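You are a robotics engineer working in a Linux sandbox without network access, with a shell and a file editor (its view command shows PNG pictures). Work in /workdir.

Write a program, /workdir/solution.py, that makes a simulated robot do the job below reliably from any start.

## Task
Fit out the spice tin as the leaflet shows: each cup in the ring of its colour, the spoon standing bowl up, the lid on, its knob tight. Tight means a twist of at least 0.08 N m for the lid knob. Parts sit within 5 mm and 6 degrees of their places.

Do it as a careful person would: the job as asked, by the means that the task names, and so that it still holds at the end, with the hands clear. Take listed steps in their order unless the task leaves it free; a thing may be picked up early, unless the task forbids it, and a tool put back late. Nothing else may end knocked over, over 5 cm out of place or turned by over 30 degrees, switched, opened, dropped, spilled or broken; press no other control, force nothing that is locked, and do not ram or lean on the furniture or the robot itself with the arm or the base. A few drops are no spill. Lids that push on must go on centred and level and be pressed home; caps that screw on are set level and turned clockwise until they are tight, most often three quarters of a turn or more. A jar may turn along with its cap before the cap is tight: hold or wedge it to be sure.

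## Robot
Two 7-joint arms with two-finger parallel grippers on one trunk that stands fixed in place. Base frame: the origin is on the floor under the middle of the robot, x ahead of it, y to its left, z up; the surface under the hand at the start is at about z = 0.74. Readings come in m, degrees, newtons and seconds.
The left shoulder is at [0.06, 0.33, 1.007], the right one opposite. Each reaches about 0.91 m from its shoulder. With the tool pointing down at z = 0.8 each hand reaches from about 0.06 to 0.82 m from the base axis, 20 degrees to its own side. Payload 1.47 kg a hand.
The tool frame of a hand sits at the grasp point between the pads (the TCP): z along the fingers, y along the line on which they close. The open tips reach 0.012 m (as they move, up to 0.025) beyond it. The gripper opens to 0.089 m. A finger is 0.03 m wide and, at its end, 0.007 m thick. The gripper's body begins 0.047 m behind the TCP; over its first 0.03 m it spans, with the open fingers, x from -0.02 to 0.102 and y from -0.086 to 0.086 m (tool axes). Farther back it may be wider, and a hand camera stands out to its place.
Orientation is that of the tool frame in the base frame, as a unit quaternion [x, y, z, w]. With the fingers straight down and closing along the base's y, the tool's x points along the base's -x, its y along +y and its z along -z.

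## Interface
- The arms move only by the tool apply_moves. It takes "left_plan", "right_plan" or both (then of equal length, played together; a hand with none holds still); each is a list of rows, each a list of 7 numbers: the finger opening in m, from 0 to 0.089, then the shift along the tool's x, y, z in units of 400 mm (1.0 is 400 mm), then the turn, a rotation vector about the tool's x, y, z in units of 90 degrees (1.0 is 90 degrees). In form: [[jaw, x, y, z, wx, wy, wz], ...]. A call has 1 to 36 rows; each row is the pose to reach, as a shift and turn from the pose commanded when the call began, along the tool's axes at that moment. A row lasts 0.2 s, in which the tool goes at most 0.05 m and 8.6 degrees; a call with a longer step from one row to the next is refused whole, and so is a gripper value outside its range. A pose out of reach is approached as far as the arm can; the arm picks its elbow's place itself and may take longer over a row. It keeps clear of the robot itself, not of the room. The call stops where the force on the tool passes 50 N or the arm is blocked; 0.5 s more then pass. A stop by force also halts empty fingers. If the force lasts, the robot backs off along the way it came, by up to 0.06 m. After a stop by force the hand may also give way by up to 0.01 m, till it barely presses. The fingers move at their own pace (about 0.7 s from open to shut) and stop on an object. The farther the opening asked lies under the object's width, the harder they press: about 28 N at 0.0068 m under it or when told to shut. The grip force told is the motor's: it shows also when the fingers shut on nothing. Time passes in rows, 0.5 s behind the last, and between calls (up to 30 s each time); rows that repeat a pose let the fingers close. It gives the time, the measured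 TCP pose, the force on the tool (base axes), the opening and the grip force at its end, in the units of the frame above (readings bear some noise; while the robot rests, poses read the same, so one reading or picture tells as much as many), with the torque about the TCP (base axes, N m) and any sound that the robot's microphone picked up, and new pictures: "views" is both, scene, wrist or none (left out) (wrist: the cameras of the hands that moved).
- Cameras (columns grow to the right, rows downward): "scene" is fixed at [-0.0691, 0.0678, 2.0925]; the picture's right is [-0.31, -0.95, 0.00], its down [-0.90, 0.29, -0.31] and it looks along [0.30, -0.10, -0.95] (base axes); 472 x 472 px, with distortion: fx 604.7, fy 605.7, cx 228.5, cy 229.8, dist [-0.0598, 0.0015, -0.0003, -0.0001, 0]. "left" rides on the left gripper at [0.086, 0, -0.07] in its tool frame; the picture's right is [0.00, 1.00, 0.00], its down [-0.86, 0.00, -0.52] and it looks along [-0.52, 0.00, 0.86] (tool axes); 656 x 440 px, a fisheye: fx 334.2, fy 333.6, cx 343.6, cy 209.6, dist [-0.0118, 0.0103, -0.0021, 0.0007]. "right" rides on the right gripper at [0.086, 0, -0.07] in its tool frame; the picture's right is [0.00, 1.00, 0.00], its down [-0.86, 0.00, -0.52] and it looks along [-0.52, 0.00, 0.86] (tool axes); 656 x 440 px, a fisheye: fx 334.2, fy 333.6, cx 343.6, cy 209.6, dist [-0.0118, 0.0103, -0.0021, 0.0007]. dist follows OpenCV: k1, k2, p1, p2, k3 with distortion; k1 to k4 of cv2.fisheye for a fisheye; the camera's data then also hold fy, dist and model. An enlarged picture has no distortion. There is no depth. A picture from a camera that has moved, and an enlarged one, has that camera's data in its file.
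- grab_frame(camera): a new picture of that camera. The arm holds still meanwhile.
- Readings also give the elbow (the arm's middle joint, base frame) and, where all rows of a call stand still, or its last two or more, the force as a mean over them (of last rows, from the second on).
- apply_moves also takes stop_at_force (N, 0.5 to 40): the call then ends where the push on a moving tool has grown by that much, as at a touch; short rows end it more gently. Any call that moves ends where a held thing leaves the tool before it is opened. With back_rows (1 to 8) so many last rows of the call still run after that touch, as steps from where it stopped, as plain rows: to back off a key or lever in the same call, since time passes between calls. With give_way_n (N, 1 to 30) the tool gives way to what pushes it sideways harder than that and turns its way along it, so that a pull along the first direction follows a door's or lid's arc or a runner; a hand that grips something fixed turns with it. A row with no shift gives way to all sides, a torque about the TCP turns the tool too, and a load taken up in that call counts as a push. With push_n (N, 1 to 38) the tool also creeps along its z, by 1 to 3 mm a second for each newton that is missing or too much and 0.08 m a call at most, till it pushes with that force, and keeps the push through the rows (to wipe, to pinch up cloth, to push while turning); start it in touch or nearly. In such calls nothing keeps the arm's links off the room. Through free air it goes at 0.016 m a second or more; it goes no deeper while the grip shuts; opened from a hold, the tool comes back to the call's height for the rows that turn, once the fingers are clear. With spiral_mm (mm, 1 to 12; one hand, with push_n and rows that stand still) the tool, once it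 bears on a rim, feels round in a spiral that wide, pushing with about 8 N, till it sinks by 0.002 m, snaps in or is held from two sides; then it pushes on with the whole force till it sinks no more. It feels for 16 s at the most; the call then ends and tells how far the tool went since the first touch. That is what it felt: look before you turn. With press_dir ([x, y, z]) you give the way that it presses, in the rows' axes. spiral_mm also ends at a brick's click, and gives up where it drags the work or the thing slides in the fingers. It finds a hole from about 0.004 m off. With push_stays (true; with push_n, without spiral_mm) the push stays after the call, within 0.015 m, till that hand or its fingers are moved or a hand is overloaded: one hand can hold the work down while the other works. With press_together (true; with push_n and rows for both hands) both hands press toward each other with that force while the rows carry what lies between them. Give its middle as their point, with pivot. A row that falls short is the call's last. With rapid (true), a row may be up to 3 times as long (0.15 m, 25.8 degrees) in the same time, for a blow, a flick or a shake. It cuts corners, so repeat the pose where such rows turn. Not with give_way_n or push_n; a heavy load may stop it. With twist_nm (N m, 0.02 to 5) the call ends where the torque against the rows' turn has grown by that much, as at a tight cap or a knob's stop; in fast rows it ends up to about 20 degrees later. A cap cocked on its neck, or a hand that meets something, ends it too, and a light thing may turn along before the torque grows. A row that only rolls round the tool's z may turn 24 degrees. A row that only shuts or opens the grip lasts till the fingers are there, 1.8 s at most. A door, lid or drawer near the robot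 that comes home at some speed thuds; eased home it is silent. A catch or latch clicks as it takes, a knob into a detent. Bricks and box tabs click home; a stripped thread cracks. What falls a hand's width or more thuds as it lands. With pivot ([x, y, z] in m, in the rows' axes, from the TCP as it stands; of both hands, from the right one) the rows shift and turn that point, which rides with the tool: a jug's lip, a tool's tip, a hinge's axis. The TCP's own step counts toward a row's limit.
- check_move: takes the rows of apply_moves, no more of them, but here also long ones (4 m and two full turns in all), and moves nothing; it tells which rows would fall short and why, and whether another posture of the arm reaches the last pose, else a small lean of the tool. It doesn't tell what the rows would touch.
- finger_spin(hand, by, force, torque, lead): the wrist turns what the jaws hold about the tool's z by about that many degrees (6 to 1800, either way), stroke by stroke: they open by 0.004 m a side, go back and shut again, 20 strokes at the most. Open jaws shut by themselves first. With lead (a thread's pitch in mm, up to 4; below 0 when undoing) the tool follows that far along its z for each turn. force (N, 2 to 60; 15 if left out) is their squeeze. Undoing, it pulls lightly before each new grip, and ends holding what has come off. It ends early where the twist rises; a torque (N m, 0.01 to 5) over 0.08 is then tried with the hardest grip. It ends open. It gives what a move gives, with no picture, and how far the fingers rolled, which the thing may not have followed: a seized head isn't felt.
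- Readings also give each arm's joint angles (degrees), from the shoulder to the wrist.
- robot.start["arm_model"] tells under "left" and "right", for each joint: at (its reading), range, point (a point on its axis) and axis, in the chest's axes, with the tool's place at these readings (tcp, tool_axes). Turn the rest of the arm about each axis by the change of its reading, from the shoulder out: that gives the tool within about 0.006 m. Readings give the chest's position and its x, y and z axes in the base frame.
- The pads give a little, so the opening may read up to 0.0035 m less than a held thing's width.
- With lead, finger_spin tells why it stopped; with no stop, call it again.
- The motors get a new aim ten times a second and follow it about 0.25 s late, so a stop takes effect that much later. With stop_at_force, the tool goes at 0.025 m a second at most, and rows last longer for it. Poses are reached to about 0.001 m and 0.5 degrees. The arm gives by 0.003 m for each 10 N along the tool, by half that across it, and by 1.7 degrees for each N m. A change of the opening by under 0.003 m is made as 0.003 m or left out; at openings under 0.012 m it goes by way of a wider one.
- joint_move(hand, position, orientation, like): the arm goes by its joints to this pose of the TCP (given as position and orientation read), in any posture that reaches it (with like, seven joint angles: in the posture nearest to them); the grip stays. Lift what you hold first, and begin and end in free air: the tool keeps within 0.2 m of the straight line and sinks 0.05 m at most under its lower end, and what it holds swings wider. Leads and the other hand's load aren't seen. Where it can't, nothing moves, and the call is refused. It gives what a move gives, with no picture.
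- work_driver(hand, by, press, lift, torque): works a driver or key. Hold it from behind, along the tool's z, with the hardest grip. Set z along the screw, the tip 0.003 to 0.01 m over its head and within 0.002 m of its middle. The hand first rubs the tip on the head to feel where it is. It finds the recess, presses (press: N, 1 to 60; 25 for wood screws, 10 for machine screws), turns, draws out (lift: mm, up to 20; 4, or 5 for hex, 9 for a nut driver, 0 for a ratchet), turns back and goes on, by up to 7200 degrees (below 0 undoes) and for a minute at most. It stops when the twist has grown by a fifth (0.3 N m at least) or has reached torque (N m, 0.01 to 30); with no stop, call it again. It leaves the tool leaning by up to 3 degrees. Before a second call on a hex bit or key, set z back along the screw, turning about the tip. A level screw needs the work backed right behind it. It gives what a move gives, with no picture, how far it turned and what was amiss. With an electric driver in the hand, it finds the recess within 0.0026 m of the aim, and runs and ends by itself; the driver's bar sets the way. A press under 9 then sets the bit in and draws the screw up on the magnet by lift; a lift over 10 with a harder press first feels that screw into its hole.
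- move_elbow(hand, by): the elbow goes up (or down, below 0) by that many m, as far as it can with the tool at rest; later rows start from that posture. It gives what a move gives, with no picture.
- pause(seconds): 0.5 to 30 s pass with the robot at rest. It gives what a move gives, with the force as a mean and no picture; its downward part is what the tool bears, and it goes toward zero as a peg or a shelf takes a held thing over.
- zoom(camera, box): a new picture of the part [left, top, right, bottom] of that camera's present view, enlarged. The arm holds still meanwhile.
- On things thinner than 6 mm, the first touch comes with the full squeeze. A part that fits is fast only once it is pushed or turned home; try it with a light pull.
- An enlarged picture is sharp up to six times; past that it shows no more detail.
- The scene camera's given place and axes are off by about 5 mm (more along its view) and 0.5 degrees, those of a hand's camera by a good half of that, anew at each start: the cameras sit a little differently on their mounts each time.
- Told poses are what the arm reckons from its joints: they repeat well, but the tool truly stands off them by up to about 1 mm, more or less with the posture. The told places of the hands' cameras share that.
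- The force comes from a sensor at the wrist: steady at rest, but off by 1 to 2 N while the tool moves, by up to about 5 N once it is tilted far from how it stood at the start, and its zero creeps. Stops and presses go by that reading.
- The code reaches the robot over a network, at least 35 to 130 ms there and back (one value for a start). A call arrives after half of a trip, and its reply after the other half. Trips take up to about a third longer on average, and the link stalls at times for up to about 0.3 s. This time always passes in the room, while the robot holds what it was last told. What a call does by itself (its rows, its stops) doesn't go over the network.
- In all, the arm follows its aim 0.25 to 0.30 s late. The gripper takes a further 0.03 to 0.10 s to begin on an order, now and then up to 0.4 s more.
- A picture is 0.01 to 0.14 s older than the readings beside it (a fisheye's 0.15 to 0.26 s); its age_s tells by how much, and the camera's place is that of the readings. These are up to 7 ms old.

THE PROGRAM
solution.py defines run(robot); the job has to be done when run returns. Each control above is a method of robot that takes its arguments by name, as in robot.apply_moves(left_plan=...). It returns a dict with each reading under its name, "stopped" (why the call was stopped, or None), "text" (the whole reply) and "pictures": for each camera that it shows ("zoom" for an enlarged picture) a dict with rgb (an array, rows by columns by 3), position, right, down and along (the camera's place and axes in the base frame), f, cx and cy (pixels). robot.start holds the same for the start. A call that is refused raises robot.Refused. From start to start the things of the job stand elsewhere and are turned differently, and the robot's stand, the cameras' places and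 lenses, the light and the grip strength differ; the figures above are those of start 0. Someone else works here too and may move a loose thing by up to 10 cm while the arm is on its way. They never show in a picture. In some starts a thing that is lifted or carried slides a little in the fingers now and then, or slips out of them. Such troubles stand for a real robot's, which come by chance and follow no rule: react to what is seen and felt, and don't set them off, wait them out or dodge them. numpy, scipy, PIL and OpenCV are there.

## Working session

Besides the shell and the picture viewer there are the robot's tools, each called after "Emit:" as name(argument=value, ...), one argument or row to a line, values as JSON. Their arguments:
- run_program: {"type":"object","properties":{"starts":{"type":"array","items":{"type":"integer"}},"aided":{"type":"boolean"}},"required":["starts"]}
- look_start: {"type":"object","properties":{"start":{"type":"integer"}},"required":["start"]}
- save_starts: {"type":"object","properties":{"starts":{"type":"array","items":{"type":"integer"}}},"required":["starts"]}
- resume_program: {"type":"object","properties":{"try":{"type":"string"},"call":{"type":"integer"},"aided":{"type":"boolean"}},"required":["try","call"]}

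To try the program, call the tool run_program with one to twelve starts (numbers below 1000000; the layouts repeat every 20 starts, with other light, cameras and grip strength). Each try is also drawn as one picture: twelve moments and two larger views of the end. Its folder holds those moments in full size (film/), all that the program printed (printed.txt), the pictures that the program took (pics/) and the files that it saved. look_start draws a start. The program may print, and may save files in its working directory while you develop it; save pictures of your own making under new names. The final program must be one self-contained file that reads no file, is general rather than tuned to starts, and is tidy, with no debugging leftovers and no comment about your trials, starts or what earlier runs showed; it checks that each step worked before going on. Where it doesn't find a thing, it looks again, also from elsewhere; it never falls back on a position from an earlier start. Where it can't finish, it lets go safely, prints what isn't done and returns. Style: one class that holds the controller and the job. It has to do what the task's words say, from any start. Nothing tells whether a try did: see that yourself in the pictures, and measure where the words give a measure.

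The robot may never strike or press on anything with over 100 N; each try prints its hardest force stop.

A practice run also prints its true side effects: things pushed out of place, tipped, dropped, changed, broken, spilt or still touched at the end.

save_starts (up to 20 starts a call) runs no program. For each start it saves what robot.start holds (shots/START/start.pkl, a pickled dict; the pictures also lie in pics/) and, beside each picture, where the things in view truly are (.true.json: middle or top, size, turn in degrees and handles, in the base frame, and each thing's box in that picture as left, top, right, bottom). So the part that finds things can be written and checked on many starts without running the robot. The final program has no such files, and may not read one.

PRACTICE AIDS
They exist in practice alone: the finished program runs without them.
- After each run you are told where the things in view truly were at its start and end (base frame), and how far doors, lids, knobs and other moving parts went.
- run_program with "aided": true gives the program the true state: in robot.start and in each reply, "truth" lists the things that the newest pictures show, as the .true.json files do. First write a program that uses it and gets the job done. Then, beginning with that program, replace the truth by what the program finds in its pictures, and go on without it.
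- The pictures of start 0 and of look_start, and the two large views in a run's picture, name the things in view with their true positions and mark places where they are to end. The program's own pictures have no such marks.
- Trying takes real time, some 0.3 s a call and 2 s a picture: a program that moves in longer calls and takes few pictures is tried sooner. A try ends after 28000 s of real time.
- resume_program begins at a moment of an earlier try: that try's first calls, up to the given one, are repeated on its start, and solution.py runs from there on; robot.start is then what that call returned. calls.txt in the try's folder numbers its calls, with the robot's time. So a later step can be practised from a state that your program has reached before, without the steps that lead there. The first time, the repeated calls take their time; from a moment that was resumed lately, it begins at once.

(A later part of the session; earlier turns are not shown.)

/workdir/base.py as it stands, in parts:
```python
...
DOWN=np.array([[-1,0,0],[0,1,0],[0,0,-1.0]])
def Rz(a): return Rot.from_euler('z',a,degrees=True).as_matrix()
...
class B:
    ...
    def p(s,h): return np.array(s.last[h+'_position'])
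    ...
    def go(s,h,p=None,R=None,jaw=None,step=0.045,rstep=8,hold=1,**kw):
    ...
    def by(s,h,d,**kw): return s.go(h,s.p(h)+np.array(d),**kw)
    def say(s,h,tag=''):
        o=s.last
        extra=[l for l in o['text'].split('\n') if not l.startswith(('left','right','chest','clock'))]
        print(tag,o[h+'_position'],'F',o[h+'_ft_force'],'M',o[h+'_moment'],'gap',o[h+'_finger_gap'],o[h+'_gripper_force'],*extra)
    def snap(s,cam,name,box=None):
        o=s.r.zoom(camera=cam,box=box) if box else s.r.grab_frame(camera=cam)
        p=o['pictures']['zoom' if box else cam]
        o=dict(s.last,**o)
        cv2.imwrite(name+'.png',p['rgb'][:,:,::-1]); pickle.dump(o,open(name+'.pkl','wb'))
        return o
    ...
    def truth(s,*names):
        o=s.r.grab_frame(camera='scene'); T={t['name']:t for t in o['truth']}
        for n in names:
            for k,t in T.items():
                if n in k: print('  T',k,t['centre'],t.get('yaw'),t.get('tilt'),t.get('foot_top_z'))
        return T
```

View /workdir/pics/m1.png

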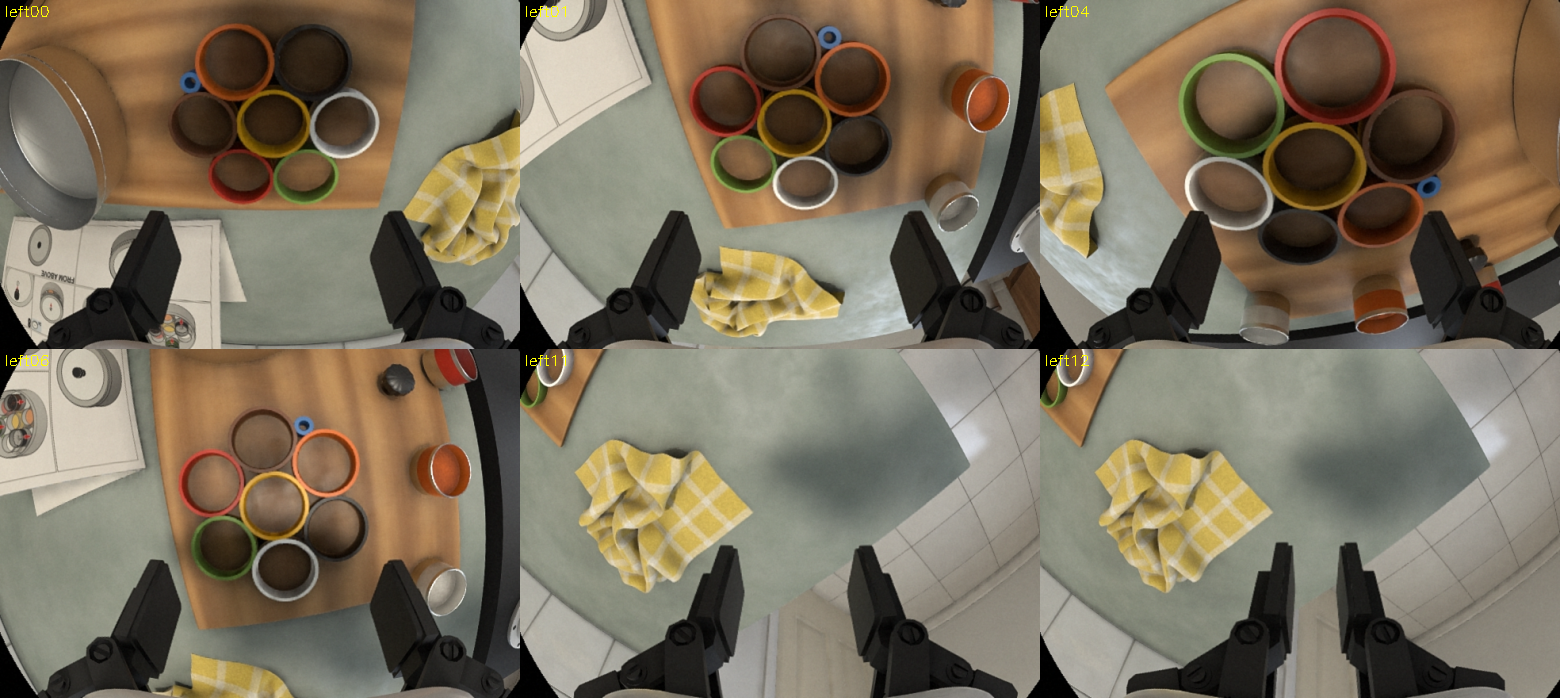

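View /workdir/pics/m2.png

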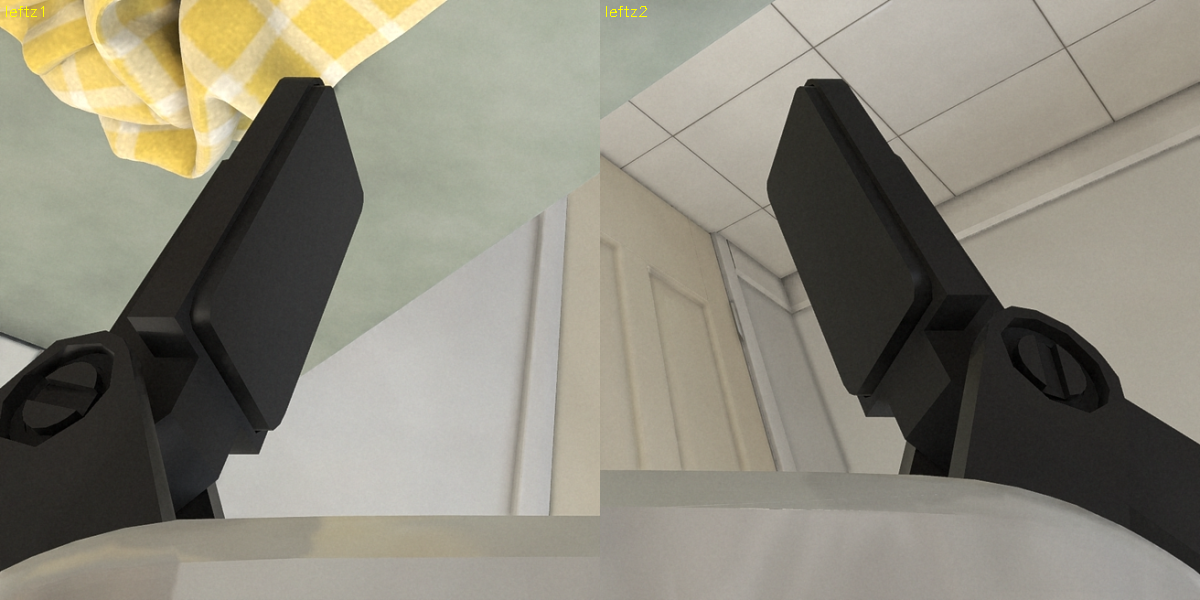

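```bash
cd /workdir; cat > vis.py <<'E'
import numpy as np, cv2, pickle
from scipy.spatial.transform import Rotation as Rot
from scipy.optimize import least_squares
np.set_printoptions(precision=2,suppress=True,linewidth=200)
class View:
    def __init__(s,p):
        s.rgb=p['rgb']; s.img=p['rgb'].astype('f4'); s.pos=np.array(p['position'],float)
        u,_,vt=np.linalg.svd(np.c_[p['right'],p['down'],p['along']]); s.axes=u@vt
        s.f=np.array([p['f'],p.get('fy',p['f'])]); s.c=np.array([p['cx'],p['cy']]); s.dist=p.get('dist'); s.model=p.get('model')
    def project(s,P,pos=None,axes=None):
        c=(P-(s.pos if pos is None else pos))@(s.axes if axes is None else axes)
        if s.model=='fisheye':
            r=np.hypot(c[...,0],c[...,1])+1e-12; t=np.arctan2(r,c[...,2]); k=s.dist; t2=t*t
            xy=c[...,:2]*(t*(1+t2*(k[0]+t2*(k[1]+t2*(k[2]+t2*k[3]))))/r)[...,None]
        else:
            xy=c[...,:2]/np.maximum(c[...,2:],1e-6)
            if s.model=='radial':
                k=s.dist; r2=(xy**2).sum(-1,keepdims=True); xy=xy*(1+k[0]*r2+k[1]*r2*r2)
        return xy*s.f+s.c
    def at(s,uv):
        sh=uv.shape[:-1]; m=uv.reshape(-1,sh[-1],2).astype('f4')
        return cv2.remap(s.img,m,None,cv2.INTER_LINEAR).reshape(*sh,3)
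    def plan(s,c,half,z,res):
        a=np.arange(-half,half,res); X,Y=np.meshgrid(c[0]-a,c[1]-a,indexing='ij')
        return s.at(s.project(np.stack([X,Y,np.full_like(X,z)],-1)))
def load(f):
    o=pickle.load(open(f,'rb')); return o,View(list(o['pictures'].values())[0])
def save(f,im): cv2.imwrite(f,np.clip(im,0,255).astype('u1')[:,:,::-1])
E
python3 -c "
from vis import *
o,v=load('runs/004_start0/frame1.pkl')
save('pics/m1.png',v.plan([0.456,0.18],0.1,0.765,0.0002))
"
```

```text
(no output)
```

View /workdir/pics/m1.png

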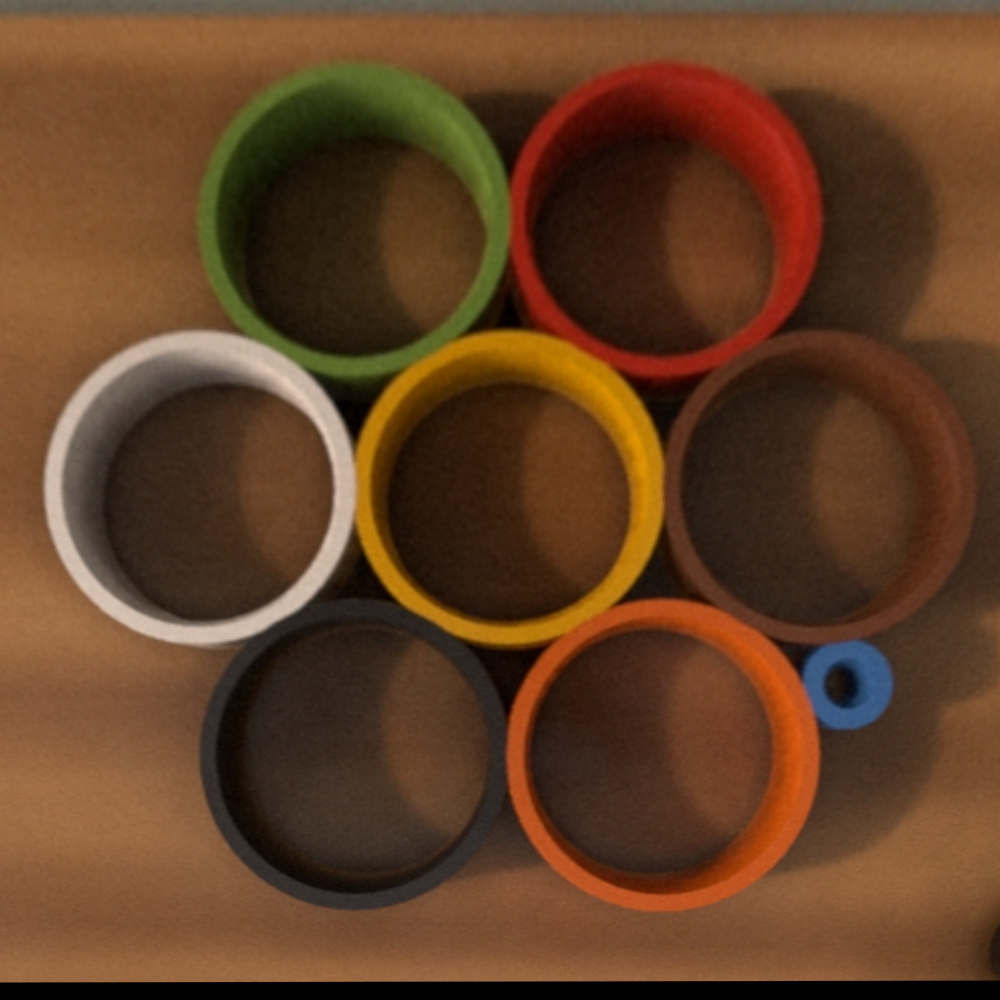

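```bash
cd /workdir; cat >> vis.py <<'E'
from scipy.ndimage import gaussian_filter1d
def rot(w): return Rot.from_rotvec(w).as_matrix()
def find_edges(v,P,N,reach,pos=None,axes=None,sign=0):
    """reach in px"""
    uv=v.project(P,pos,axes); T=v.project(P+1e-4*N,pos,axes)-uv
    n=T/np.linalg.norm(T,axis=1,keepdims=True)
    return uv,n
def search(v,uv,n,reach,sign=0,blur=1.0):
    t=np.arange(-reach-3,reach+3.01,0.5); tan=n[:,::-1]*[1,-1]
    prof=sum(v.at(uv[:,None]+t[None,:,None]*n[:,None]+k*tan[:,None]) for k in(-1,0,1))/3
    g=gaussian_filter1d(prof,2*blur,axis=1,order=1)*2
    m=np.linalg.norm(g,axis=2) if sign==0 else np.maximum(sign*g.sum(2)/1.7,0)
    pk=np.zeros_like(m,bool); pk[:,1:-1]=(m[:,1:-1]>=m[:,:-2])&(m[:,1:-1]>m[:,2:])
    sc=m*pk*np.exp(-0.5*(t/reach)**2)*(abs(t)<=reach)
    i=sc.argmax(1).clip(1,len(t)-2); k=np.arange(len(i))
    a,b,c=m[k,i-1],m[k,i],m[k,i+1]
    off=t[i]+0.25*(a-c)/np.minimum(a-2*b+c,-1e-6)
    H,W=v.img.shape[:2]
    ok=(sc[k,i]>0)&(uv[:,0]>5)&(uv[:,0]<W-5)&(uv[:,1]>5)&(uv[:,1]<H-5)
    return np.where(ok,off,0),b*ok
def normals(v,P,T,N,pos=None,axes=None):
    uv=v.project(P,pos,axes); t=v.project(P+1e-4*T,pos,axes)-uv; o=v.project(P+1e-4*N,pos,axes)-uv
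    n=t[:,::-1]*[1,-1]; n/=np.linalg.norm(n,axis=1,keepdims=True)
    return uv,n*np.sign((n*o).sum(1))[:,None]
E
cat > cal1.py <<'E'
from vis import *
import sys
NOM=np.c_[[0,1,0],[-0.856,0,-0.517],[-0.517,0,0.856]]; NP=np.array([0.086,0,-0.0693])
PIT=0.060
ang=np.radians(np.arange(6)*60+30); C=np.r_[[[0,0,0]],np.c_[np.cos(ang),np.sin(ang),0*ang]*PIT]
def model(cam,ro,ri):
    a=np.radians(np.arange(0,360,6)); N=np.c_[np.cos(a),np.sin(a),0*a]; T=np.c_[-N[:,1],N[:,0],0*a]
    out=[]
    for k,c in enumerate(C):
        for kind,r in((0,ro),(1,ri)):
            P=c+r*N; d=P-cam; s=(d*N).sum(1)/abs(d[:,2])
            keep=(s>0.03)&(np.sort(np.linalg.norm(P[:,None]-C,axis=2),1)[:,1]>ro+0.002) if kind==0 else s<-0.3
            out.append(np.c_[np.tile(c,(len(a),1)),N,T,np.full(len(a),kind)][keep])
    return np.vstack(out)
def fitview(v,F,ro=0.0303,ri=0.027):
    x=np.zeros(6)
    def pose(x): return rot(x[:3]),F+x[3:]
    for reach in(10,8,5,3,2,2):
        R,t=pose(x); M=model(R.T@(v.pos-t),ro,ri); L=M[:,:3]+M[:,3:6]*np.where(M[:,9],ri,ro)[:,None]
        uv,n=normals(v,L@R.T+t,M[:,6:9]@R.T,M[:,3:6]@R.T); off,w=search(v,uv,n,reach); q=uv+off[:,None]*n
        w=np.minimum(w/10,1)*(uv[:,1]<260)
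        def res(x):
            R,t=pose(x); return np.r_[((v.project(L@R.T+t)-q)*n).sum(1)*w,x[:2]*(300 if reach>4 else 1)]
        r=least_squares(res,x,loss='cauchy',f_scale=max(reach/4,0.4),x_scale=[.01]*3+[.001]*3); x=r.x
    return x,M,q,n,w
def calib(s,h,ks,mode='tcp',verbose=True,F=np.array([0.456,0.08,0.765])):
    D=[]
    for k in ks:
        o,v=load(f'runs/006_start{s}/{h}{k:02d}.pkl'); x,M,q,n,w=fitview(v,F)
        Rt=v.axes@NOM.T
        pt=np.array(o[h+'_position']) if mode=='tcp' else v.pos-Rt@NP
        if mode=='tcp': Rt=Rot.from_quat(o[h+'_orientation']).as_matrix()
        D.append((v,pt,Rt,M,q,n,w))
    def res(x,split=False):
        out=[]
        for v,pt,Rt,M,q,n,w in D:
            L=M[:,:3]+M[:,3:6]*np.where(M[:,9],0.027+x[13],0.0303+x[12])[:,None]
            out.append(((v.project(L@rot(x[:3]).T+F+x[3:6],pt+Rt@(NP+x[9:12]),Rt@rot(x[6:9])@NOM)-q)*n).sum(1)*w)
        return out if split else np.r_[np.concatenate(out),x[9:12]/0.003,x[6:9]/0.005]
    r=least_squares(res,np.zeros(14),loss='soft_l1',f_scale=0.5,x_scale=1e-3); x=r.x
    if verbose: print(s,h,mode,'frame',np.degrees(x[:3]),x[3:6]*1e3,'mount',np.degrees(x[6:9]),x[9:12]*1e3,'r',x[12:]*1e3,'rms',np.array([np.median(abs(e[e!=0])) for e in res(x,True)]))
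    return x
if __name__=='__main__':
  for s in(5,25,45):
    for h in('left','right'):
        for mode in('tcp','cam'): calib(s,h,range(10),mode)
E
python3 cal1.py
```

```text
5 left tcp frame [0.76 1.14 1.12] [ 0.5  -0.99 -5.58] mount [ 0.02 -0.73 -1.4 ] [ 1.21 -3.5   5.6 ] r [-0.43  0.26] rms [0.99 1.52 1.29 1.13 1.39 1.47 1.12 1.11 0.77 1.36]
5 left cam frame [0.88 1.09 1.01] [ 0.3  -1.02 -5.65] mount [-0.09 -0.75 -1.34] [ 1.09 -3.65  5.84] r [-0.44  0.26] rms [0.92 1.38 1.25 1.17 1.34 1.44 0.86 0.95 0.75 1.38]
5 right tcp frame [ 0.21  0.51 -0.71] [-0.51  0.97 -0.6 ] mount [-0.14 -0.27  0.83] [ 3.03  2.26 -5.73] r [-0.15 -0.11] rms [1.43 1.18 0.56 0.56 0.69 0.87 2.97 0.69 1.22 2.16]
5 right cam frame [ 0.24  0.62 -0.99] [ 0.66  0.46 -1.88] mount [-0.21 -0.39  0.98] [ 3.14  2.37 -4.56] r [-0.15 -0.13] rms [1.3  1.51 0.61 0.6  0.5  1.1  2.85 0.67 0.96 2.22]
25 left tcp frame [0.82 0.43 1.58] [ 0.4  -0.58 -5.97] mount [-0.57 -0.61 -2.1 ] [ 5.03 -1.23  3.06] r [-0.14  0.51] rms [1.98 1.45 1.7  1.98 0.95 1.23 1.09 1.07 1.22 1.51]
25 left cam frame [0.89 0.43 0.87] [ 0.05  0.29 -6.59] mount [-0.6  -0.61 -1.45] [ 4.72 -0.31  3.69] r [-0.2   0.54] rms [1.87 1.5  1.69 1.95 0.96 1.25 1.05 1.13 1.08 1.59]
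25 right tcp frame [0.39 0.23 0.99] [ 0.15  0.28 -1.18] mount [-0.12 -0.27 -1.11] [ 2.12  0.53 -4.44] r [ 0.06 -0.36] rms [0.53 1.27 0.6  0.6  0.53 0.6  3.39 0.39 2.49 0.97]
25 right cam frame [0.39 0.25 0.36] [-1.34 -0.51 -2.31] mount [-0.08 -0.43 -0.53] [ 2.38  1.7  -3.55] r [ 0.02 -0.31] rms [0.66 1.31 0.54 0.67 0.4  0.71 3.52 0.44 2.48 0.96]
45 left tcp frame [1.36 0.58 0.18] [ 0.83 -0.63 -5.73] mount [-0.62 -0.42 -1.14] [ 6.05 -1.31 -0.53] r [-0.37  0.35] rms [1.63 1.61 1.5  1.21 1.47 2.09 1.33 1.12 0.72 1.42]
45 left cam frame [1.3  0.43 0.93] [ 1.57 -1.47 -5.98] mount [-0.6  -0.51 -1.82] [ 6.16 -2.51 -0.27] r [-0.43  0.39] rms [1.67 1.73 1.52 1.27 1.55 1.72 1.47 1.03 0.71 1.41]
45 right tcp frame [ 0.06 -0.17 -0.37] [-0.13 -0.2  -0.26] mount [-0.28 -0.03  0.57] [-0.7  -1.29  0.47] r [-0.01 -0.26] rms [0.81 0.2  0.46 3.55 0.3  0.33 4.02 0.29 0.3  0.47]
45 right cam frame [-0.   -0.08  0.06] [ 1.83  0.13 -1.8 ] mount [-0.07 -0.    0.2 ] [-1.04 -1.09  1.39] r [-0.01 -0.23] rms [0.56 0.18 0.45 3.34 0.26 0.36 3.83 0.31 0.29 0.41]
```

```bash
cd /workdir; python3 - <<'E'
import re
s=open('cal1.py').read()
s=s.replace("""    for reach in(10,8,5,3,2,2):""","""    g=cv2.GaussianBlur(v.img,(0,0),1.5); gx,gy=cv2.Sobel(g,-1,1,0)/8,cv2.Sobel(g,-1,0,1)/8
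    M=model(v.pos-F,ro,ri); L=M[:,:3]+M[:,3:6]*np.where(M[:,9],ri,ro)[:,None]
    uv,n=normals(v,L+F,M[:,6:9],M[:,3:6])
    G=np.stack(np.meshgrid(np.arange(-10,11),np.arange(-10,11),np.arange(-10,11,2)),-1).reshape(-1,3)*1e-3
    U=v.project(L+F+G[:,None]).astype('f4')
    e=np.linalg.norm(cv2.remap(gx,U,None,1)*n[:,0,None]+cv2.remap(gy,U,None,1)*n[:,1,None],axis=2)
    x[3:]=G[np.minimum(e,12).mean(1).argmax()]
    for reach in(3,3,2,2):""")
s=s.replace("(300 if reach>4 else 1)","30")
open('cal1.py','w').write(s)
E
python3 cal1.py; python3 - <<'E'
import sys; sys.path.insert(0,'/workdir')
from cal1 import *
ims=[]
for k in(1,4):
    o,v=load(f'runs/006_start5/left{k:02d}.pkl'); x,M,q,n,w=fitview(v,np.array([0.456,0.08,0.765]))
    im=cv2.resize(v.rgb,None,fx=2.5,fy=2.5,interpolation=cv2.INTER_CUBIC)
    for p in q: cv2.circle(im,tuple(((p+0.5)*2.5-0.5).round().astype(int)),1,(0,255,255),-1)
    ims.append(im[:850,400:1300])
save('pics/m1.png',np.hstack(ims))
E
```

```text
5 left tcp frame [-0.87 -0.51 -1.75] [ 0.03 -0.46 -7.64] mount [ 0.53 -0.69  1.8 ] [-1.79  2.62 11.51] r [-0.19 -0.12] rms [1.06 2.73 2.73 0.55 0.79 0.74 1.31 1.04 2.12 1.47]
5 left cam frame [-0.77 -0.62 -1.94] [-0.22 -0.49 -7.72] mount [ 0.48 -0.7   1.92] [-1.87  2.79 11.52] r [-0.12 -0.2 ] rms [0.93 2.75 2.82 0.61 0.87 0.76 1.3  1.17 2.08 1.42]
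5 right tcp frame [-0.01  0.02  1.51] [-0.42  0.92 -2.88] mount [-0.26 -0.54 -1.62] [ 3.01 -1.91 -1.38] r [-0.2  -0.05] rms [0.54 0.49 0.71 2.37 0.37 0.33 1.98 1.08 2.24 2.36]
5 right cam frame [-0.11  0.19  0.67] [ 0.77  0.38 -3.54] mount [-0.27 -0.66 -0.9 ] [ 3.24 -0.76 -0.9 ] r [-0.21 -0.02] rms [0.54 0.86 0.64 2.16 0.32 0.43 2.16 0.86 2.85 2.65]
25 left tcp frame [ 0.04 -1.1   1.09] [-0.99 -0.88 -4.53] mount [ 0.41 -0.03 -0.83] [0.85 4.21 3.93] r [-0.5   0.17] rms [2.49 1.44 1.29 0.91 2.55 1.34 2.37 0.64 1.73 0.97]
25 left cam frame [ 0.16 -1.04  0.51] [-1.26 -0.07 -5.28] mount [ 0.41 -0.07 -0.29] [0.66 5.   4.8 ] r [-0.51  0.19] rms [2.13 1.5  1.3  0.89 2.36 1.35 2.38 0.67 1.71 0.95]
25 right tcp frame [ 0.05 -0.02  0.27] [-0.07  0.43 -8.65] mount [-0.07 -0.33 -0.37] [1.83 1.65 4.12] r [ 0.04 -0.18] rms [0.31 0.35 0.39 0.29 0.26 0.31 1.57 2.63 2.23 0.46]
25 right cam frame [ 0.03 -0.02 -0.08] [-1.6  -0.41 -9.81] mount [-0.02 -0.45 -0.06] [1.98 2.48 4.91] r [ 0.03 -0.14] rms [0.44 0.41 0.26 0.32 0.34 0.19 1.63 2.94 2.23 0.38]
45 left tcp frame [ 0.38 -0.5   1.11] [ 0.52 -0.58 -6.99] mount [ 0.14 -0.66 -1.18] [4.9  1.39 3.75] r [-0.52  0.24] rms [1.89 0.8  1.73 0.66 1.86 1.57 0.99 0.62 0.92 0.76]
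45 left cam frame [ 0.21 -0.56  1.9 ] [ 1.25 -1.4  -7.37] mount [ 0.12 -0.76 -1.86] [5.05 0.05 4.21] r [-0.56  0.3 ] rms [2.14 1.2  1.55 0.64 1.92 1.43 0.92 0.59 0.96 0.76]
45 right tcp frame [ 0.13 -0.25  0.28] [-0.31 -0.13 -1.93] mount [-0.26 -0.05 -0.04] [-0.61 -2.33  1.74] r [ 0.09 -0.43] rms [0.71 0.27 1.07 3.06 0.36 0.41 3.43 0.51 3.11 0.48]
45 right cam frame [ 0.15 -0.17  0.74] [ 1.62  0.19 -3.69] mount [-0.06  0.01 -0.45] [-1.06 -2.24  2.83] r [ 0.08 -0.41] rms [0.43 0.27 0.99 3.07 0.33 0.47 3.   0.47 3.   0.33]
```

View /workdir/pics/m1.png

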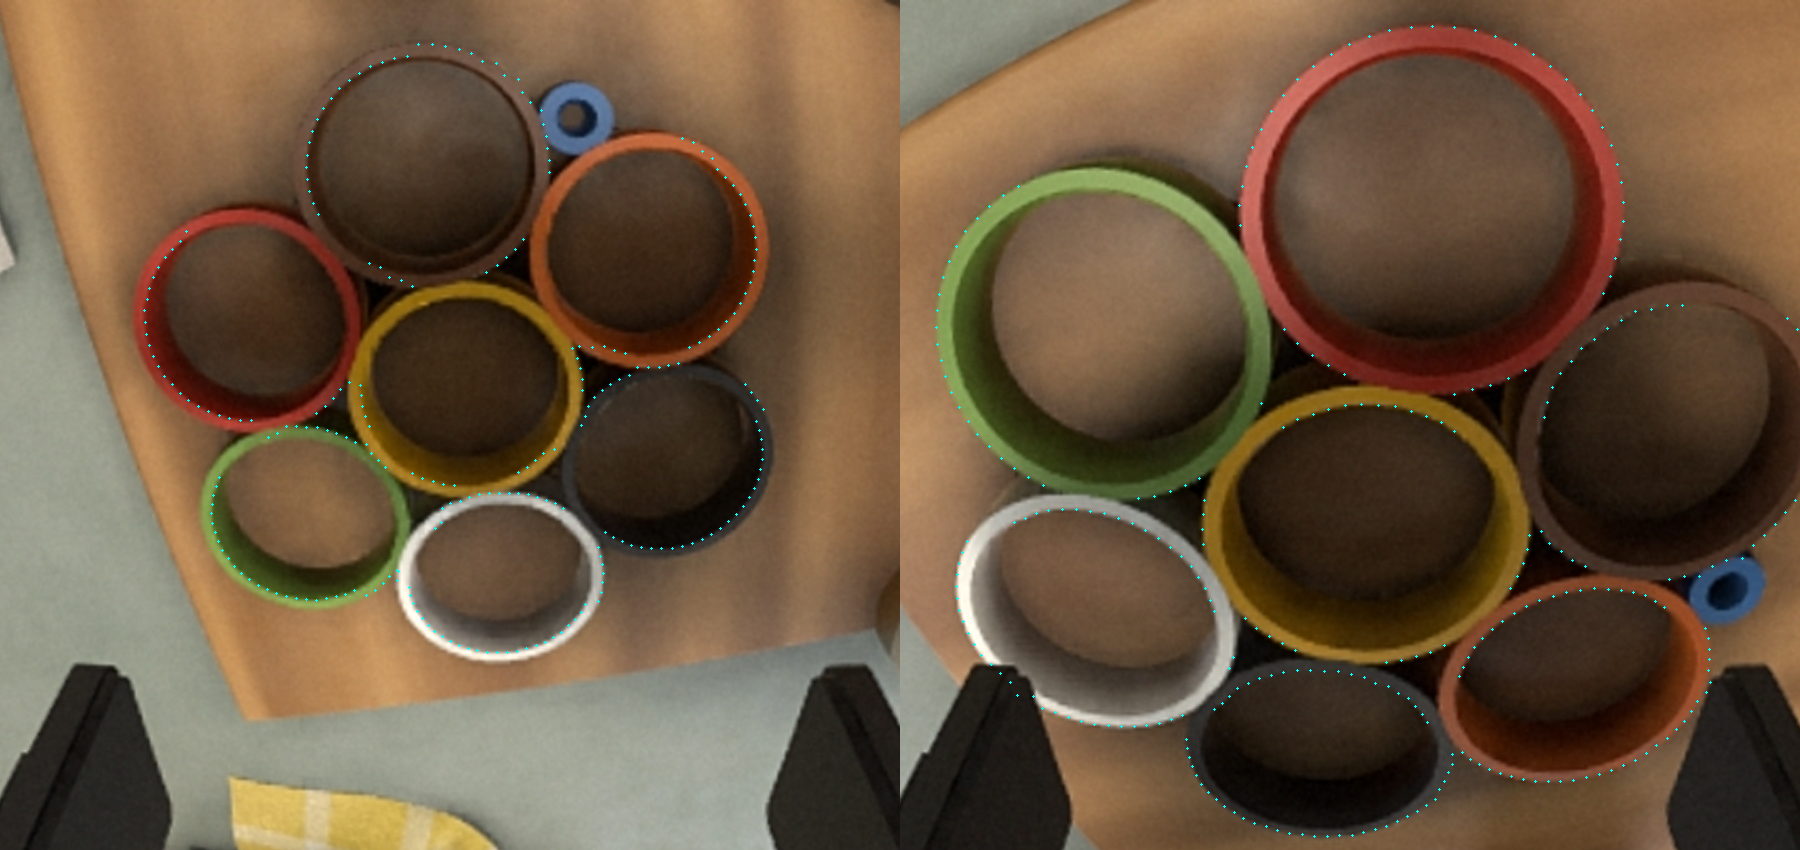

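```bash
cd /workdir; python3 - <<'E'
s=open('cal1.py').read()
s=s.replace("def model(cam,ro,ri):","def model(cam,ro,ri,every=False):")
s=s.replace("            out.append(np.c_[np.tile","            if every: keep[:]=True\n            out.append(np.c_[np.tile")
s=s.replace("M=model(v.pos-F,ro,ri);","M=model(v.pos-F,ro,ri,True)[::2];")
s=s.replace("np.arange(-10,11),np.arange(-10,11),np.arange(-10,11,2)","np.arange(-12,13),np.arange(-12,13),np.arange(-14,15,2)")
s=s.replace("M=model(R.T@(v.pos-t),ro,ri);","M=model(R.T@(v.pos-t),ro,ri,reach>2);")
s=s.replace("(3,3,2,2)","(2.5,2.5,2,1.5)").replace("(0,0),1.5","(0,0),0.8")
open('cal1.py','w').write(s)
E
python3 cal1.py
```

```text
5 left tcp frame [-0.15  0.01  0.12] [ 0.19 -0.29 -0.39] mount [ 0.2  -0.23 -0.12] [-3.21 -1.17  4.52] r [ 0.05 -0.22] rms [0.27 0.37 0.15 0.22 0.22 0.23 0.16 0.23 0.15 0.24]
5 left cam frame [ 0.01 -0.03  0.07] [-0.01 -0.34 -0.43] mount [ 0.14 -0.27 -0.14] [-3.23 -1.27  4.74] r [ 0.04 -0.2 ] rms [0.15 0.13 0.13 0.16 0.22 0.2  0.2  0.19 0.16 0.15]
5 right tcp frame [ 0.01  0.06 -0.3 ] [-0.61  0.82  0.12] mount [-0.22 -0.15  0.26] [ 1.69  0.84 -4.99] r [ 0.1  -0.25] rms [0.26 0.3  0.13 0.23 0.2  0.2  0.22 0.29 0.14 0.1 ]
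5 right cam frame [ 0.04  0.1  -0.43] [ 0.55  0.31 -1.02] mount [-0.24 -0.28  0.3 ] [ 1.9   0.95 -3.97] r [ 0.09 -0.22] rms [0.25 0.19 0.16 0.17 0.29 0.21 0.27 0.17 0.28 0.14]
25 left tcp frame [0.01 0.15 0.31] [-0.04  0.45 -0.88] mount [-0.33 -0.11 -0.2 ] [0.86 2.79 2.55] r [ 0.1  -0.28] rms [0.35 0.21 0.24 0.19 0.2  0.19 0.1  0.22 0.21 0.23]
25 left cam frame [ 0.08  0.14 -0.41] [-0.35  1.3  -1.58] mount [-0.34 -0.13  0.46] [0.64 3.68 3.17] r [ 0.09 -0.27] rms [0.16 0.34 0.29 0.19 0.18 0.2  0.15 0.19 0.18 0.16]
25 right tcp frame [-0.06  0.03  0.07] [-0.02  0.27 -0.49] mount [-0.09 -0.17 -0.15] [ 1.32  1.99 -4.33] r [ 0.16 -0.32] rms [0.18 0.13 0.24 0.27 0.27 0.19 0.16 0.19 0.2  0.23]
25 right cam frame [-0.08  0.04 -0.28] [-1.53 -0.53 -1.49] mount [-0.04 -0.3   0.16] [ 1.5   2.79 -3.6 ] r [ 0.12 -0.27] rms [0.22 0.18 0.22 0.28 0.23 0.19 0.15 0.22 0.13 0.18]
45 left tcp frame [-0.06  0.04 -0.34] [ 0.73  0.87 -0.71] mount [-0.32 -0.23  0.18] [ 3.97  1.58 -2.67] r [ 0.13 -0.34] rms [0.16 0.25 0.17 0.14 0.14 0.17 0.16 0.14 0.17 0.22]
45 left cam frame [-0.14 -0.01  0.43] [ 1.4   0.07 -1.12] mount [-0.36 -0.34 -0.53] [ 4.14  0.12 -2.16] r [ 0.09 -0.29] rms [0.27 0.25 0.2  0.2  0.13 0.23 0.18 0.15 0.21 0.2 ]
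45 right tcp frame [-0.04  0.03 -0.26] [-0.21  0.28 -0.06] mount [-0.32  0.02  0.37] [-0.68 -1.89  0.36] r [ 0.21 -0.4 ] rms [0.28 0.15 0.22 0.18 0.19 0.22 0.16 0.23 0.17 0.27]
45 right cam frame [-0.09  0.02  0.  ] [ 1.71  0.66 -1.57] mount [-0.14  0.05  0.2 ] [-1.05 -1.53  1.2 ] r [ 0.23 -0.41] rms [0.19 0.19 0.25 0.27 0.19 0.21 0.16 0.21 0.16 0.2 ]
```

```bash
cd /workdir; cat > cal2.py <<'E'
from cal1 import *
import os
if not os.path.exists('mounts.pkl'):
    pickle.dump({(s,h):calib(s,h,range(10),verbose=False)[6:12] for s in(5,25,45) for h in('left','right')},open('mounts.pkl','wb'))
MT=pickle.load(open('mounts.pkl','rb'))
# x, y beyond the pad, z from tip ; outward normal
LINES=np.array([[[-0.0145,0,-0.033],[-0.0145,0,-0.005],[0,-1,0]],
 [[0.011,0,-0.001],[-0.011,0,-0.001],[0,0,1]],
 [[0.015,0.003,0],[0.015,0.0055,0],[0,0,1]],
 [[0.016,0.007,-0.004],[0.016,0.007,-0.015],[0,1,0]],
 [[0.008,0.0135,-0.011],[0.008,0.0135,-0.033],[0,1,0]]])
NPT=[14,12,5,7,12]
def pts(L,gap,tip):
    P,T,N,I=[],[],[],[]
    for s in(-1,1):
        for i,(a,b,n) in enumerate(L):
            for t in np.linspace(0,1,NPT[i]):
                m=np.array([1,s,1]); P.append((a+(b-a)*t+[0,gap/2,tip])*m); T.append((b-a)*m/np.linalg.norm(b-a)); N.append(n*m); I.append((i,t,s))
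    return map(np.array,(P,T,N,I))
def cam(m): return NP+m[3:],rot(m[:3])@NOM
if __name__=='__main__':
    obs=[]
    for (s,h),m in MT.items():
        o,v=load(f'runs/006_start{s}/{h}10.pkl')
        P,T,N,I=pts(LINES,o[h+'_finger_gap'],0.0123)
        uv,n=normals(v,P,T,N,*cam(m)); off,w=search(v,uv,n,6,sign=1)
        print(s,h,o[h+'_finger_gap'],[np.array([np.median(off[(I[:,0]==i)&(I[:,2]==sg)]) for i in range(5)]) for sg in(-1,1)])
        obs.append((v,m,o[h+'_finger_gap'],uv+off[:,None]*n,n,w))
    def lines(x):
        L=LINES.copy()
        for i in range(5):
            L[i,0]+=x[2*i]*L[i,2]; L[i,1]+=x[2*i+1]*L[i,2]
        return L
    def res(x):
        out=[]
        for k,(v,m,g,q,n,w) in enumerate(obs):
            d=x[10+6*k:16+6*k]
            P=next(pts(lines(x),g,0.0123)); out+= [((v.project(P,*cam(m+d))-q)*n).sum(1),d[:3]/0.003*.3,d[3:]/0.0003*.3]
        return np.concatenate(out)
    r=least_squares(res,np.zeros(46),loss='soft_l1',f_scale=0.3,x_scale=1e-3)
    print(np.median(abs(r.fun))); L=lines(r.x); print(np.round(L[:,:2]*1e3,2).tolist()); np.save('lines.npy',L)
    for k,(v,m,g,q,n,w) in enumerate(obs):
        P=next(pts(L,g,0.0123))
        f=least_squares(lambda x:np.r_[((v.project(P,*cam(x))-q)*n).sum(1),x[:3]/0.005*0.5,x[3:]/0.004*0.5],np.zeros(6),loss='soft_l1',f_scale=0.3,x_scale=1e-3).x
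        e=[]
        for Q in([0,0,0.02],[0,0,0.07],[0,0,0.15],[0.05,0.08,0.15]):
            p0,A0=cam(m); p1,A1=cam(f); d=A1@A0.T@(Q-p0); e.append((p1+d*(Q[2]-p1[2])/d[2]-Q)[:2]*1e3)
        print(np.degrees(m[:3]),np.degrees(f[:3]),(f-m)[3:]*1e3,*e)
E
python3 cal2.py
```

```text
5 left 0.0887 [array([ 0.41,  0.13, -2.16, -0.52,  0.47]), array([-1.2 , -0.8 , -1.59,  1.12,  2.45])]
5 right 0.0887 [array([-0.9 , -1.43, -2.83,  0.69,  1.86]), array([ 0.  , -1.36, -3.67, -0.09,  0.88])]
25 left 0.0888 [array([-0.19, -1.02, -3.52,  0.03,  0.87]), array([-0.57, -0.95, -2.79,  0.3 ,  1.69])]
25 right 0.0888 [array([-0.64, -0.75, -2.13,  0.51,  1.56]), array([-0.39, -0.57, -1.92,  0.1 ,  1.23])]
45 left 0.0888 [array([-0.91, -0.62, -1.83,  0.2 ,  1.45]), array([ 0.61, -0.59, -3.46, -0.48,  0.38])]
45 right 0.0888 [array([-1.34, -1.75, -3.09,  0.73,  2.06]), array([ 0.33, -1.5 , -4.27, -0.67,  0.55])]
0.07708733663085778
[[[-14.5, 0.14, -33.0], [-14.5, 0.15, -5.0]], [[11.0, 0.0, -1.71], [-11.0, 0.0, -1.78]], [[15.0, 3.0, -1.53], [15.0, 5.5, -1.48]], [[16.0, 7.02, -4.0], [16.0, 7.06, -15.0]], [[8.0, 13.84, -11.0], [8.0, 14.09, -33.0]]]
[ 0.2  -0.23 -0.12] [ 0.02 -0.19 -0.1 ] [-0.12 -0.48 -0.54] [-0.55 -0.24] [-0.34 -0.1 ] [-0.18  0.14] [-0.13  0.44]
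[-0.22 -0.15  0.26] [-0.14 -0.12  0.07] [-0.15 -0.14  0.37] [0.3  0.04] [ 0.2  -0.02] [ 0.16 -0.13] [ 0.35 -0.47]
[-0.33 -0.11 -0.2 ] [-0.25 -0.07  0.08] [-0.09  0.56  0.  ] [0.06 0.03] [ 0.08 -0.04] [ 0.12 -0.15] [-0.27  0.04]
[-0.09 -0.17 -0.15] [ 0.03 -0.11 -0.02] [-0.21  0.46 -0.27] [-0.3   0.07] [-0.19 -0.03] [-0.07 -0.19] [-0.19 -0.05]
[-0.32 -0.23  0.18] [-0.25 -0.21 -0.21] [ 0.15 -0.47 -0.28] [-0.08  0.02] [ 0.03 -0.04] [ 0.11 -0.13] [ 0.72 -0.41]
[-0.32  0.02  0.37] [-0.2   0.13  0.13] [-0.17 -0.05  0.31] [0.48 0.11] [0.41 0.01] [ 0.46 -0.15] [ 0.69 -0.56]
```

```bash
cd /workdir; cat base.py > solution.py; cat >> solution.py <<'E'
def tip(g): return np.interp(g,[0,0.015,0.03,0.05,0.065,0.078,0.089],[0.0243,0.025,0.025,0.0228,0.020,0.0163,0.0123])
def Y(a): return Rz(a)@DOWN
def run(robot):
    b=B(robot)
    T={t['name']:t for t in robot.start['truth']}
    F=np.array(T['cup frame']['centre']); C=np.array(T['spice tin']['centre'])
    park={'left':[0.33,0.42,1.0],'right':[0.33,-0.45,1.0]}
    b.go('right',park['right'],Y(-60))
    h='left'
    b.go(h,[F[0],F[1],0.85],Y(60),jaw=0.088)
    z=0.7545+tip(0.078)
    b.go(h,[F[0],F[1],z+0.012],Y(60)); b.go(h,[F[0],F[1],z],Y(60),stop_at_force=3,step=0.003); b.say(h,'at frame')
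    b.go(h,jaw=0.066,hold=4); b.say(h,'grip')
    b.go(h,[F[0],F[1],0.85],Y(60)); b.say(h,'lift'); b.snap(h,'fr1')
    b.go(h,[C[0],C[1],0.85],Y(60)); b.go(h,[C[0],C[1],0.845],Y(60)); b.snap(h,'fr2')
    b.go(h,[C[0],C[1],z-0.005],Y(60),stop_at_force=3,step=0.004); b.say(h,'down')
    b.go(h,jaw=0.085,hold=3); b.say(h,'open')
    b.go(h,[C[0],C[1],0.9],Y(60),step=0.02); b.snap(h,'fr3'); b.truth('frame','spice tin')
    cur=h
    for name,phi,h,yaw,depth,off in(('masala',210,'left',30,0.016,0),('salt',90,'left',90,0.016,0),('chilli',330,'left',150,0.016,0),('turmeric',None,'right',-60,0.007,0),('clove',270,'right',-90,0.007,0.005),('peppercorn',150,'right',-30,0.014,0.005),('cardamom',30,'right',-150,0.014,0)):
        if h!=cur: b.go(cur,park[cur],Y(60)); cur=h
        P=np.array(T[name+' cup']['centre']); R=Y(yaw)
        u=np.zeros(3) if phi is None else np.array([np.cos(np.radians(phi)),np.sin(np.radians(phi)),0])
        z=0.793-depth+tip(0.049); P=P+off*u; D=C+(0.06+off)*u
        b.go(h,[P[0],P[1],0.89],R,jaw=0.07); b.go(h,[P[0],P[1],0.84],R); b.snap(h,name+'0')
        b.go(h,[P[0],P[1],z],R,step=0.01)
        b.go(h,jaw=0.04,hold=4); b.say(h,name+' grip')
        b.go(h,[P[0],P[1],z+0.075],R,step=0.03); b.say(h,'lift')
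        b.go(h,[D[0],D[1],z+0.075],R); b.snap(h,name+'1')
        b.go(h,[D[0],D[1],z+0.025],R,step=0.015)
        b.go(h,[D[0],D[1],z-0.004],R,step=0.003,stop_at_force=3); b.say(h,f'down (z0 {z:.4f})')
        b.go(h,jaw=0.055,hold=3); b.say(h,'open')
        b.by(h,[0,0,0.03],step=0.01); b.go(h,[C[0],C[1],0.9],R); b.snap(h,name+'2')
    b.go(h,park[h],Y(-60))
    b.truth('cup','spice tin')
E
```

```text
(no output)
```

Emit:
run_program(
  starts=[0],
  aided=true,
)

```text
start 0: the program ran to its end; ended at 168 s after 116 calls; force stops 0; side effects: none; picture: runs/007_start0/film.png
truly, at the start (base frame, m): cup frame middle [0.456, 0.18, 0.757], turned -90.0 degrees; turmeric cup middle [0.253, -0.25, 0.771], turned 149.0 degrees; chilli cup middle [0.301, 0.078, 0.771], turned -93.0 degrees; cardamom cup middle [0.285, -0.39, 0.771], turned 126.0 degrees; salt cup middle [0.261, 0.246, 0.771], turned 64.0 degrees; peppercorn cup middle [0.277, -0.045, 0.771], turned -178.0 degrees; masala cup middle [0.282, 0.16, 0.771], turned 97.0 degrees; clove cup middle [0.276, -0.154, 0.771], turned 74.0 degrees; spice spoon middle [0.361, -0.185, 0.777], turned -90.0 degrees; spice tin lid middle [0.449, -0.317, 0.763], turned -176.0 degrees; lid knob middle [0.361, 0.068, 0.763], turned -90.0 degrees; spice tin middle [0.456, -0.06, 0.78], turned -90.0 degrees; spice board middle [0.406, -0.06, 0.751], turned -90.0 degrees; yellow napkin middle [0.576, 0.465, 0.756], its own corners [[0.617, 0.5, 0.741], [0.66, 0.397, 0.75], [0.583, 0.336, 0.741], [0.444, 0.572, 0.741]], 34% lying open; spice tin leaflet middle [0.73, -0.104, 0.873], turned -99.0 degrees
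truly, at the end (base frame, m): cup frame middle [0.455, -0.061, 0.76], turned -90.0 degrees; turmeric cup middle [0.455, -0.06, 0.774], turned 149.0 degrees; chilli cup middle [0.507, -0.091, 0.774], turned -93.0 degrees; cardamom cup middle [0.507, -0.03, 0.774], turned 130.0 degrees; salt cup middle [0.454, 0.0, 0.774], turned 75.0 degrees; peppercorn cup middle [0.403, -0.031, 0.774], turned -178.0 degrees; masala cup middle [0.403, -0.091, 0.774], turned 97.0 degrees; clove cup middle [0.32, -0.099, 0.771], turned 73.0 degrees; spice spoon middle [0.361, -0.185, 0.777], turned -90.0 degrees; spice tin lid middle [0.449, -0.317, 0.763], turned -176.0 degrees; lid knob middle [0.361, 0.068, 0.763], turned -90.0 degrees; yellow napkin middle [0.576, 0.465, 0.756], its own corners [[0.617, 0.5, 0.741], [0.66, 0.397, 0.75], [0.583, 0.336, 0.741], [0.444, 0.572, 0.741]], 34% lying open
M [-0.03, 0.01, -0.01] gap 0.0548 0.0
turmeric grip [0.2524, -0.25, 0.8088] F [0.3, 0.0, 1.0] M [0.0, 0.03, 0.0] gap 0.05 25.5
lift [0.2531, -0.25, 0.8832] F [0.0, 0.3, -0.2] M [-0.05, 0.0, 0.0] gap 0.05 25.6
down (z0 0.8089) [0.4565, -0.0602, 0.8121] F [0.0, 0.2, -0.3] M [-0.03, -0.01, 0.0] gap 0.05 26.1 stopped in row 10 (right hand): the force on the tool changed by as much as was asked; the commanded pose now lies on the row's line, as far along as the tool got
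open [0.4559, -0.06, 0.8121] F [0.1, 0.4, 0.4] M [-0.05, 0.0, 0.0] gap 0.0552 0.0
clove grip [0.276, -0.1588, 0.8093] F [0.4, 0.3, 0.7] M [-0.05, 0.05, 0.0] gap 0.04 0.1
lift [0.2761, -0.1592, 0.8836] F [0.2, 0.0, 0.4] M [0.0, 0.02, -0.01] gap 0.04 0.1
down (z0 0.8089) [0.4561, -0.1251, 0.805] F [0.1, 0.2, 0.2] M [-0.02, 0.0, 0.0] gap 0.04 0.1
open [0.4562, -0.1244, 0.8052] F [0.3, 0.2, 0.5] M [-0.03, 0.03, 0.0] gap 0.0552 0.1
peppercorn grip [0.273, -0.0427, 0.8025] F [0.9, 0.8, 1.3] M [-0.02, 0.06, 0.0] gap 0.05 25.1
lift [0.2724, -0.0423, 0.877] F [0.4, 0.0, -0.2] M [0.0, 0.06, -0.01] gap 0.05 25.4
down (z0 0.8019) [0.4005, -0.0277, 0.8056] F [0.5, 0.2, 0.6] M [-0.05, 0.01, 0.0] gap 0.05 25.6 stopped in row 9 (right hand): the force on the tool changed by as much as was asked; the commanded pose now lies on the row's line, as far along as the tool got
open [0.4004, -0.0277, 0.8056] F [0.2, 0.2, 0.4] M [-0.03, 0.02, 0.0] gap 0.0552 0.1
cardamom grip [0.2848, -0.3902, 0.8015] F [0.9, -0.1, 0.8] M [-0.01, 0.06, -0.01] gap 0.0496 24.0
lift [0.2843, -0.3899, 0.877] F [0.3, 0.3, -0.3] M [-0.04, 0.02, 0.0] gap 0.0492 23.8
down (z0 0.8019) [0.5084, -0.0296, 0.8047] F [0.7, 0.5, 0.6] M [-0.03, 0.06, 0.0] gap 0.0492 23.0 stopped in row 10 (right hand): the force on the tool changed by as much as was asked; the commanded pose now lies on the row's line, as far along as the tool got
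open [0.5084, -0.0296, 0.8046] F [0.5, 0.2, 0.6] M [-0.03, 0.08, 0.0] gap 0.0544 0.0
  T cup frame [0.455, -0.061, 0.76] -90.0 0 [0.752, 0.768]
  T turmeric cup [0.455, -0.06, 0.774] 149.0 0 [0.752, 0.796]
  T chilli cup [0.507, -0.091, 0.774] -93.0 0 [0.752, 0.796]
  T cardamom cup [0.507, -0.03, 0.774] 130.0 0 [0.752, 0.796]
  T salt cup [0.454, 0.0, 0.774] 75.0 0 [0.752, 0.796]
  T peppercorn cup [0.403, -0.031, 0.774] -178.0 0 [0.752, 0.796]
  T masala cup [0.403, -0.091, 0.774] 97.0 0 [0.752, 0.796]
  T clove cup [0.32, -0.099, 0.771] 73.0 0 [0.749, 0.793]
  T spice tin lid [0.449, -0.317, 0.763] -176.0 0 [0.749, 0.776]
```

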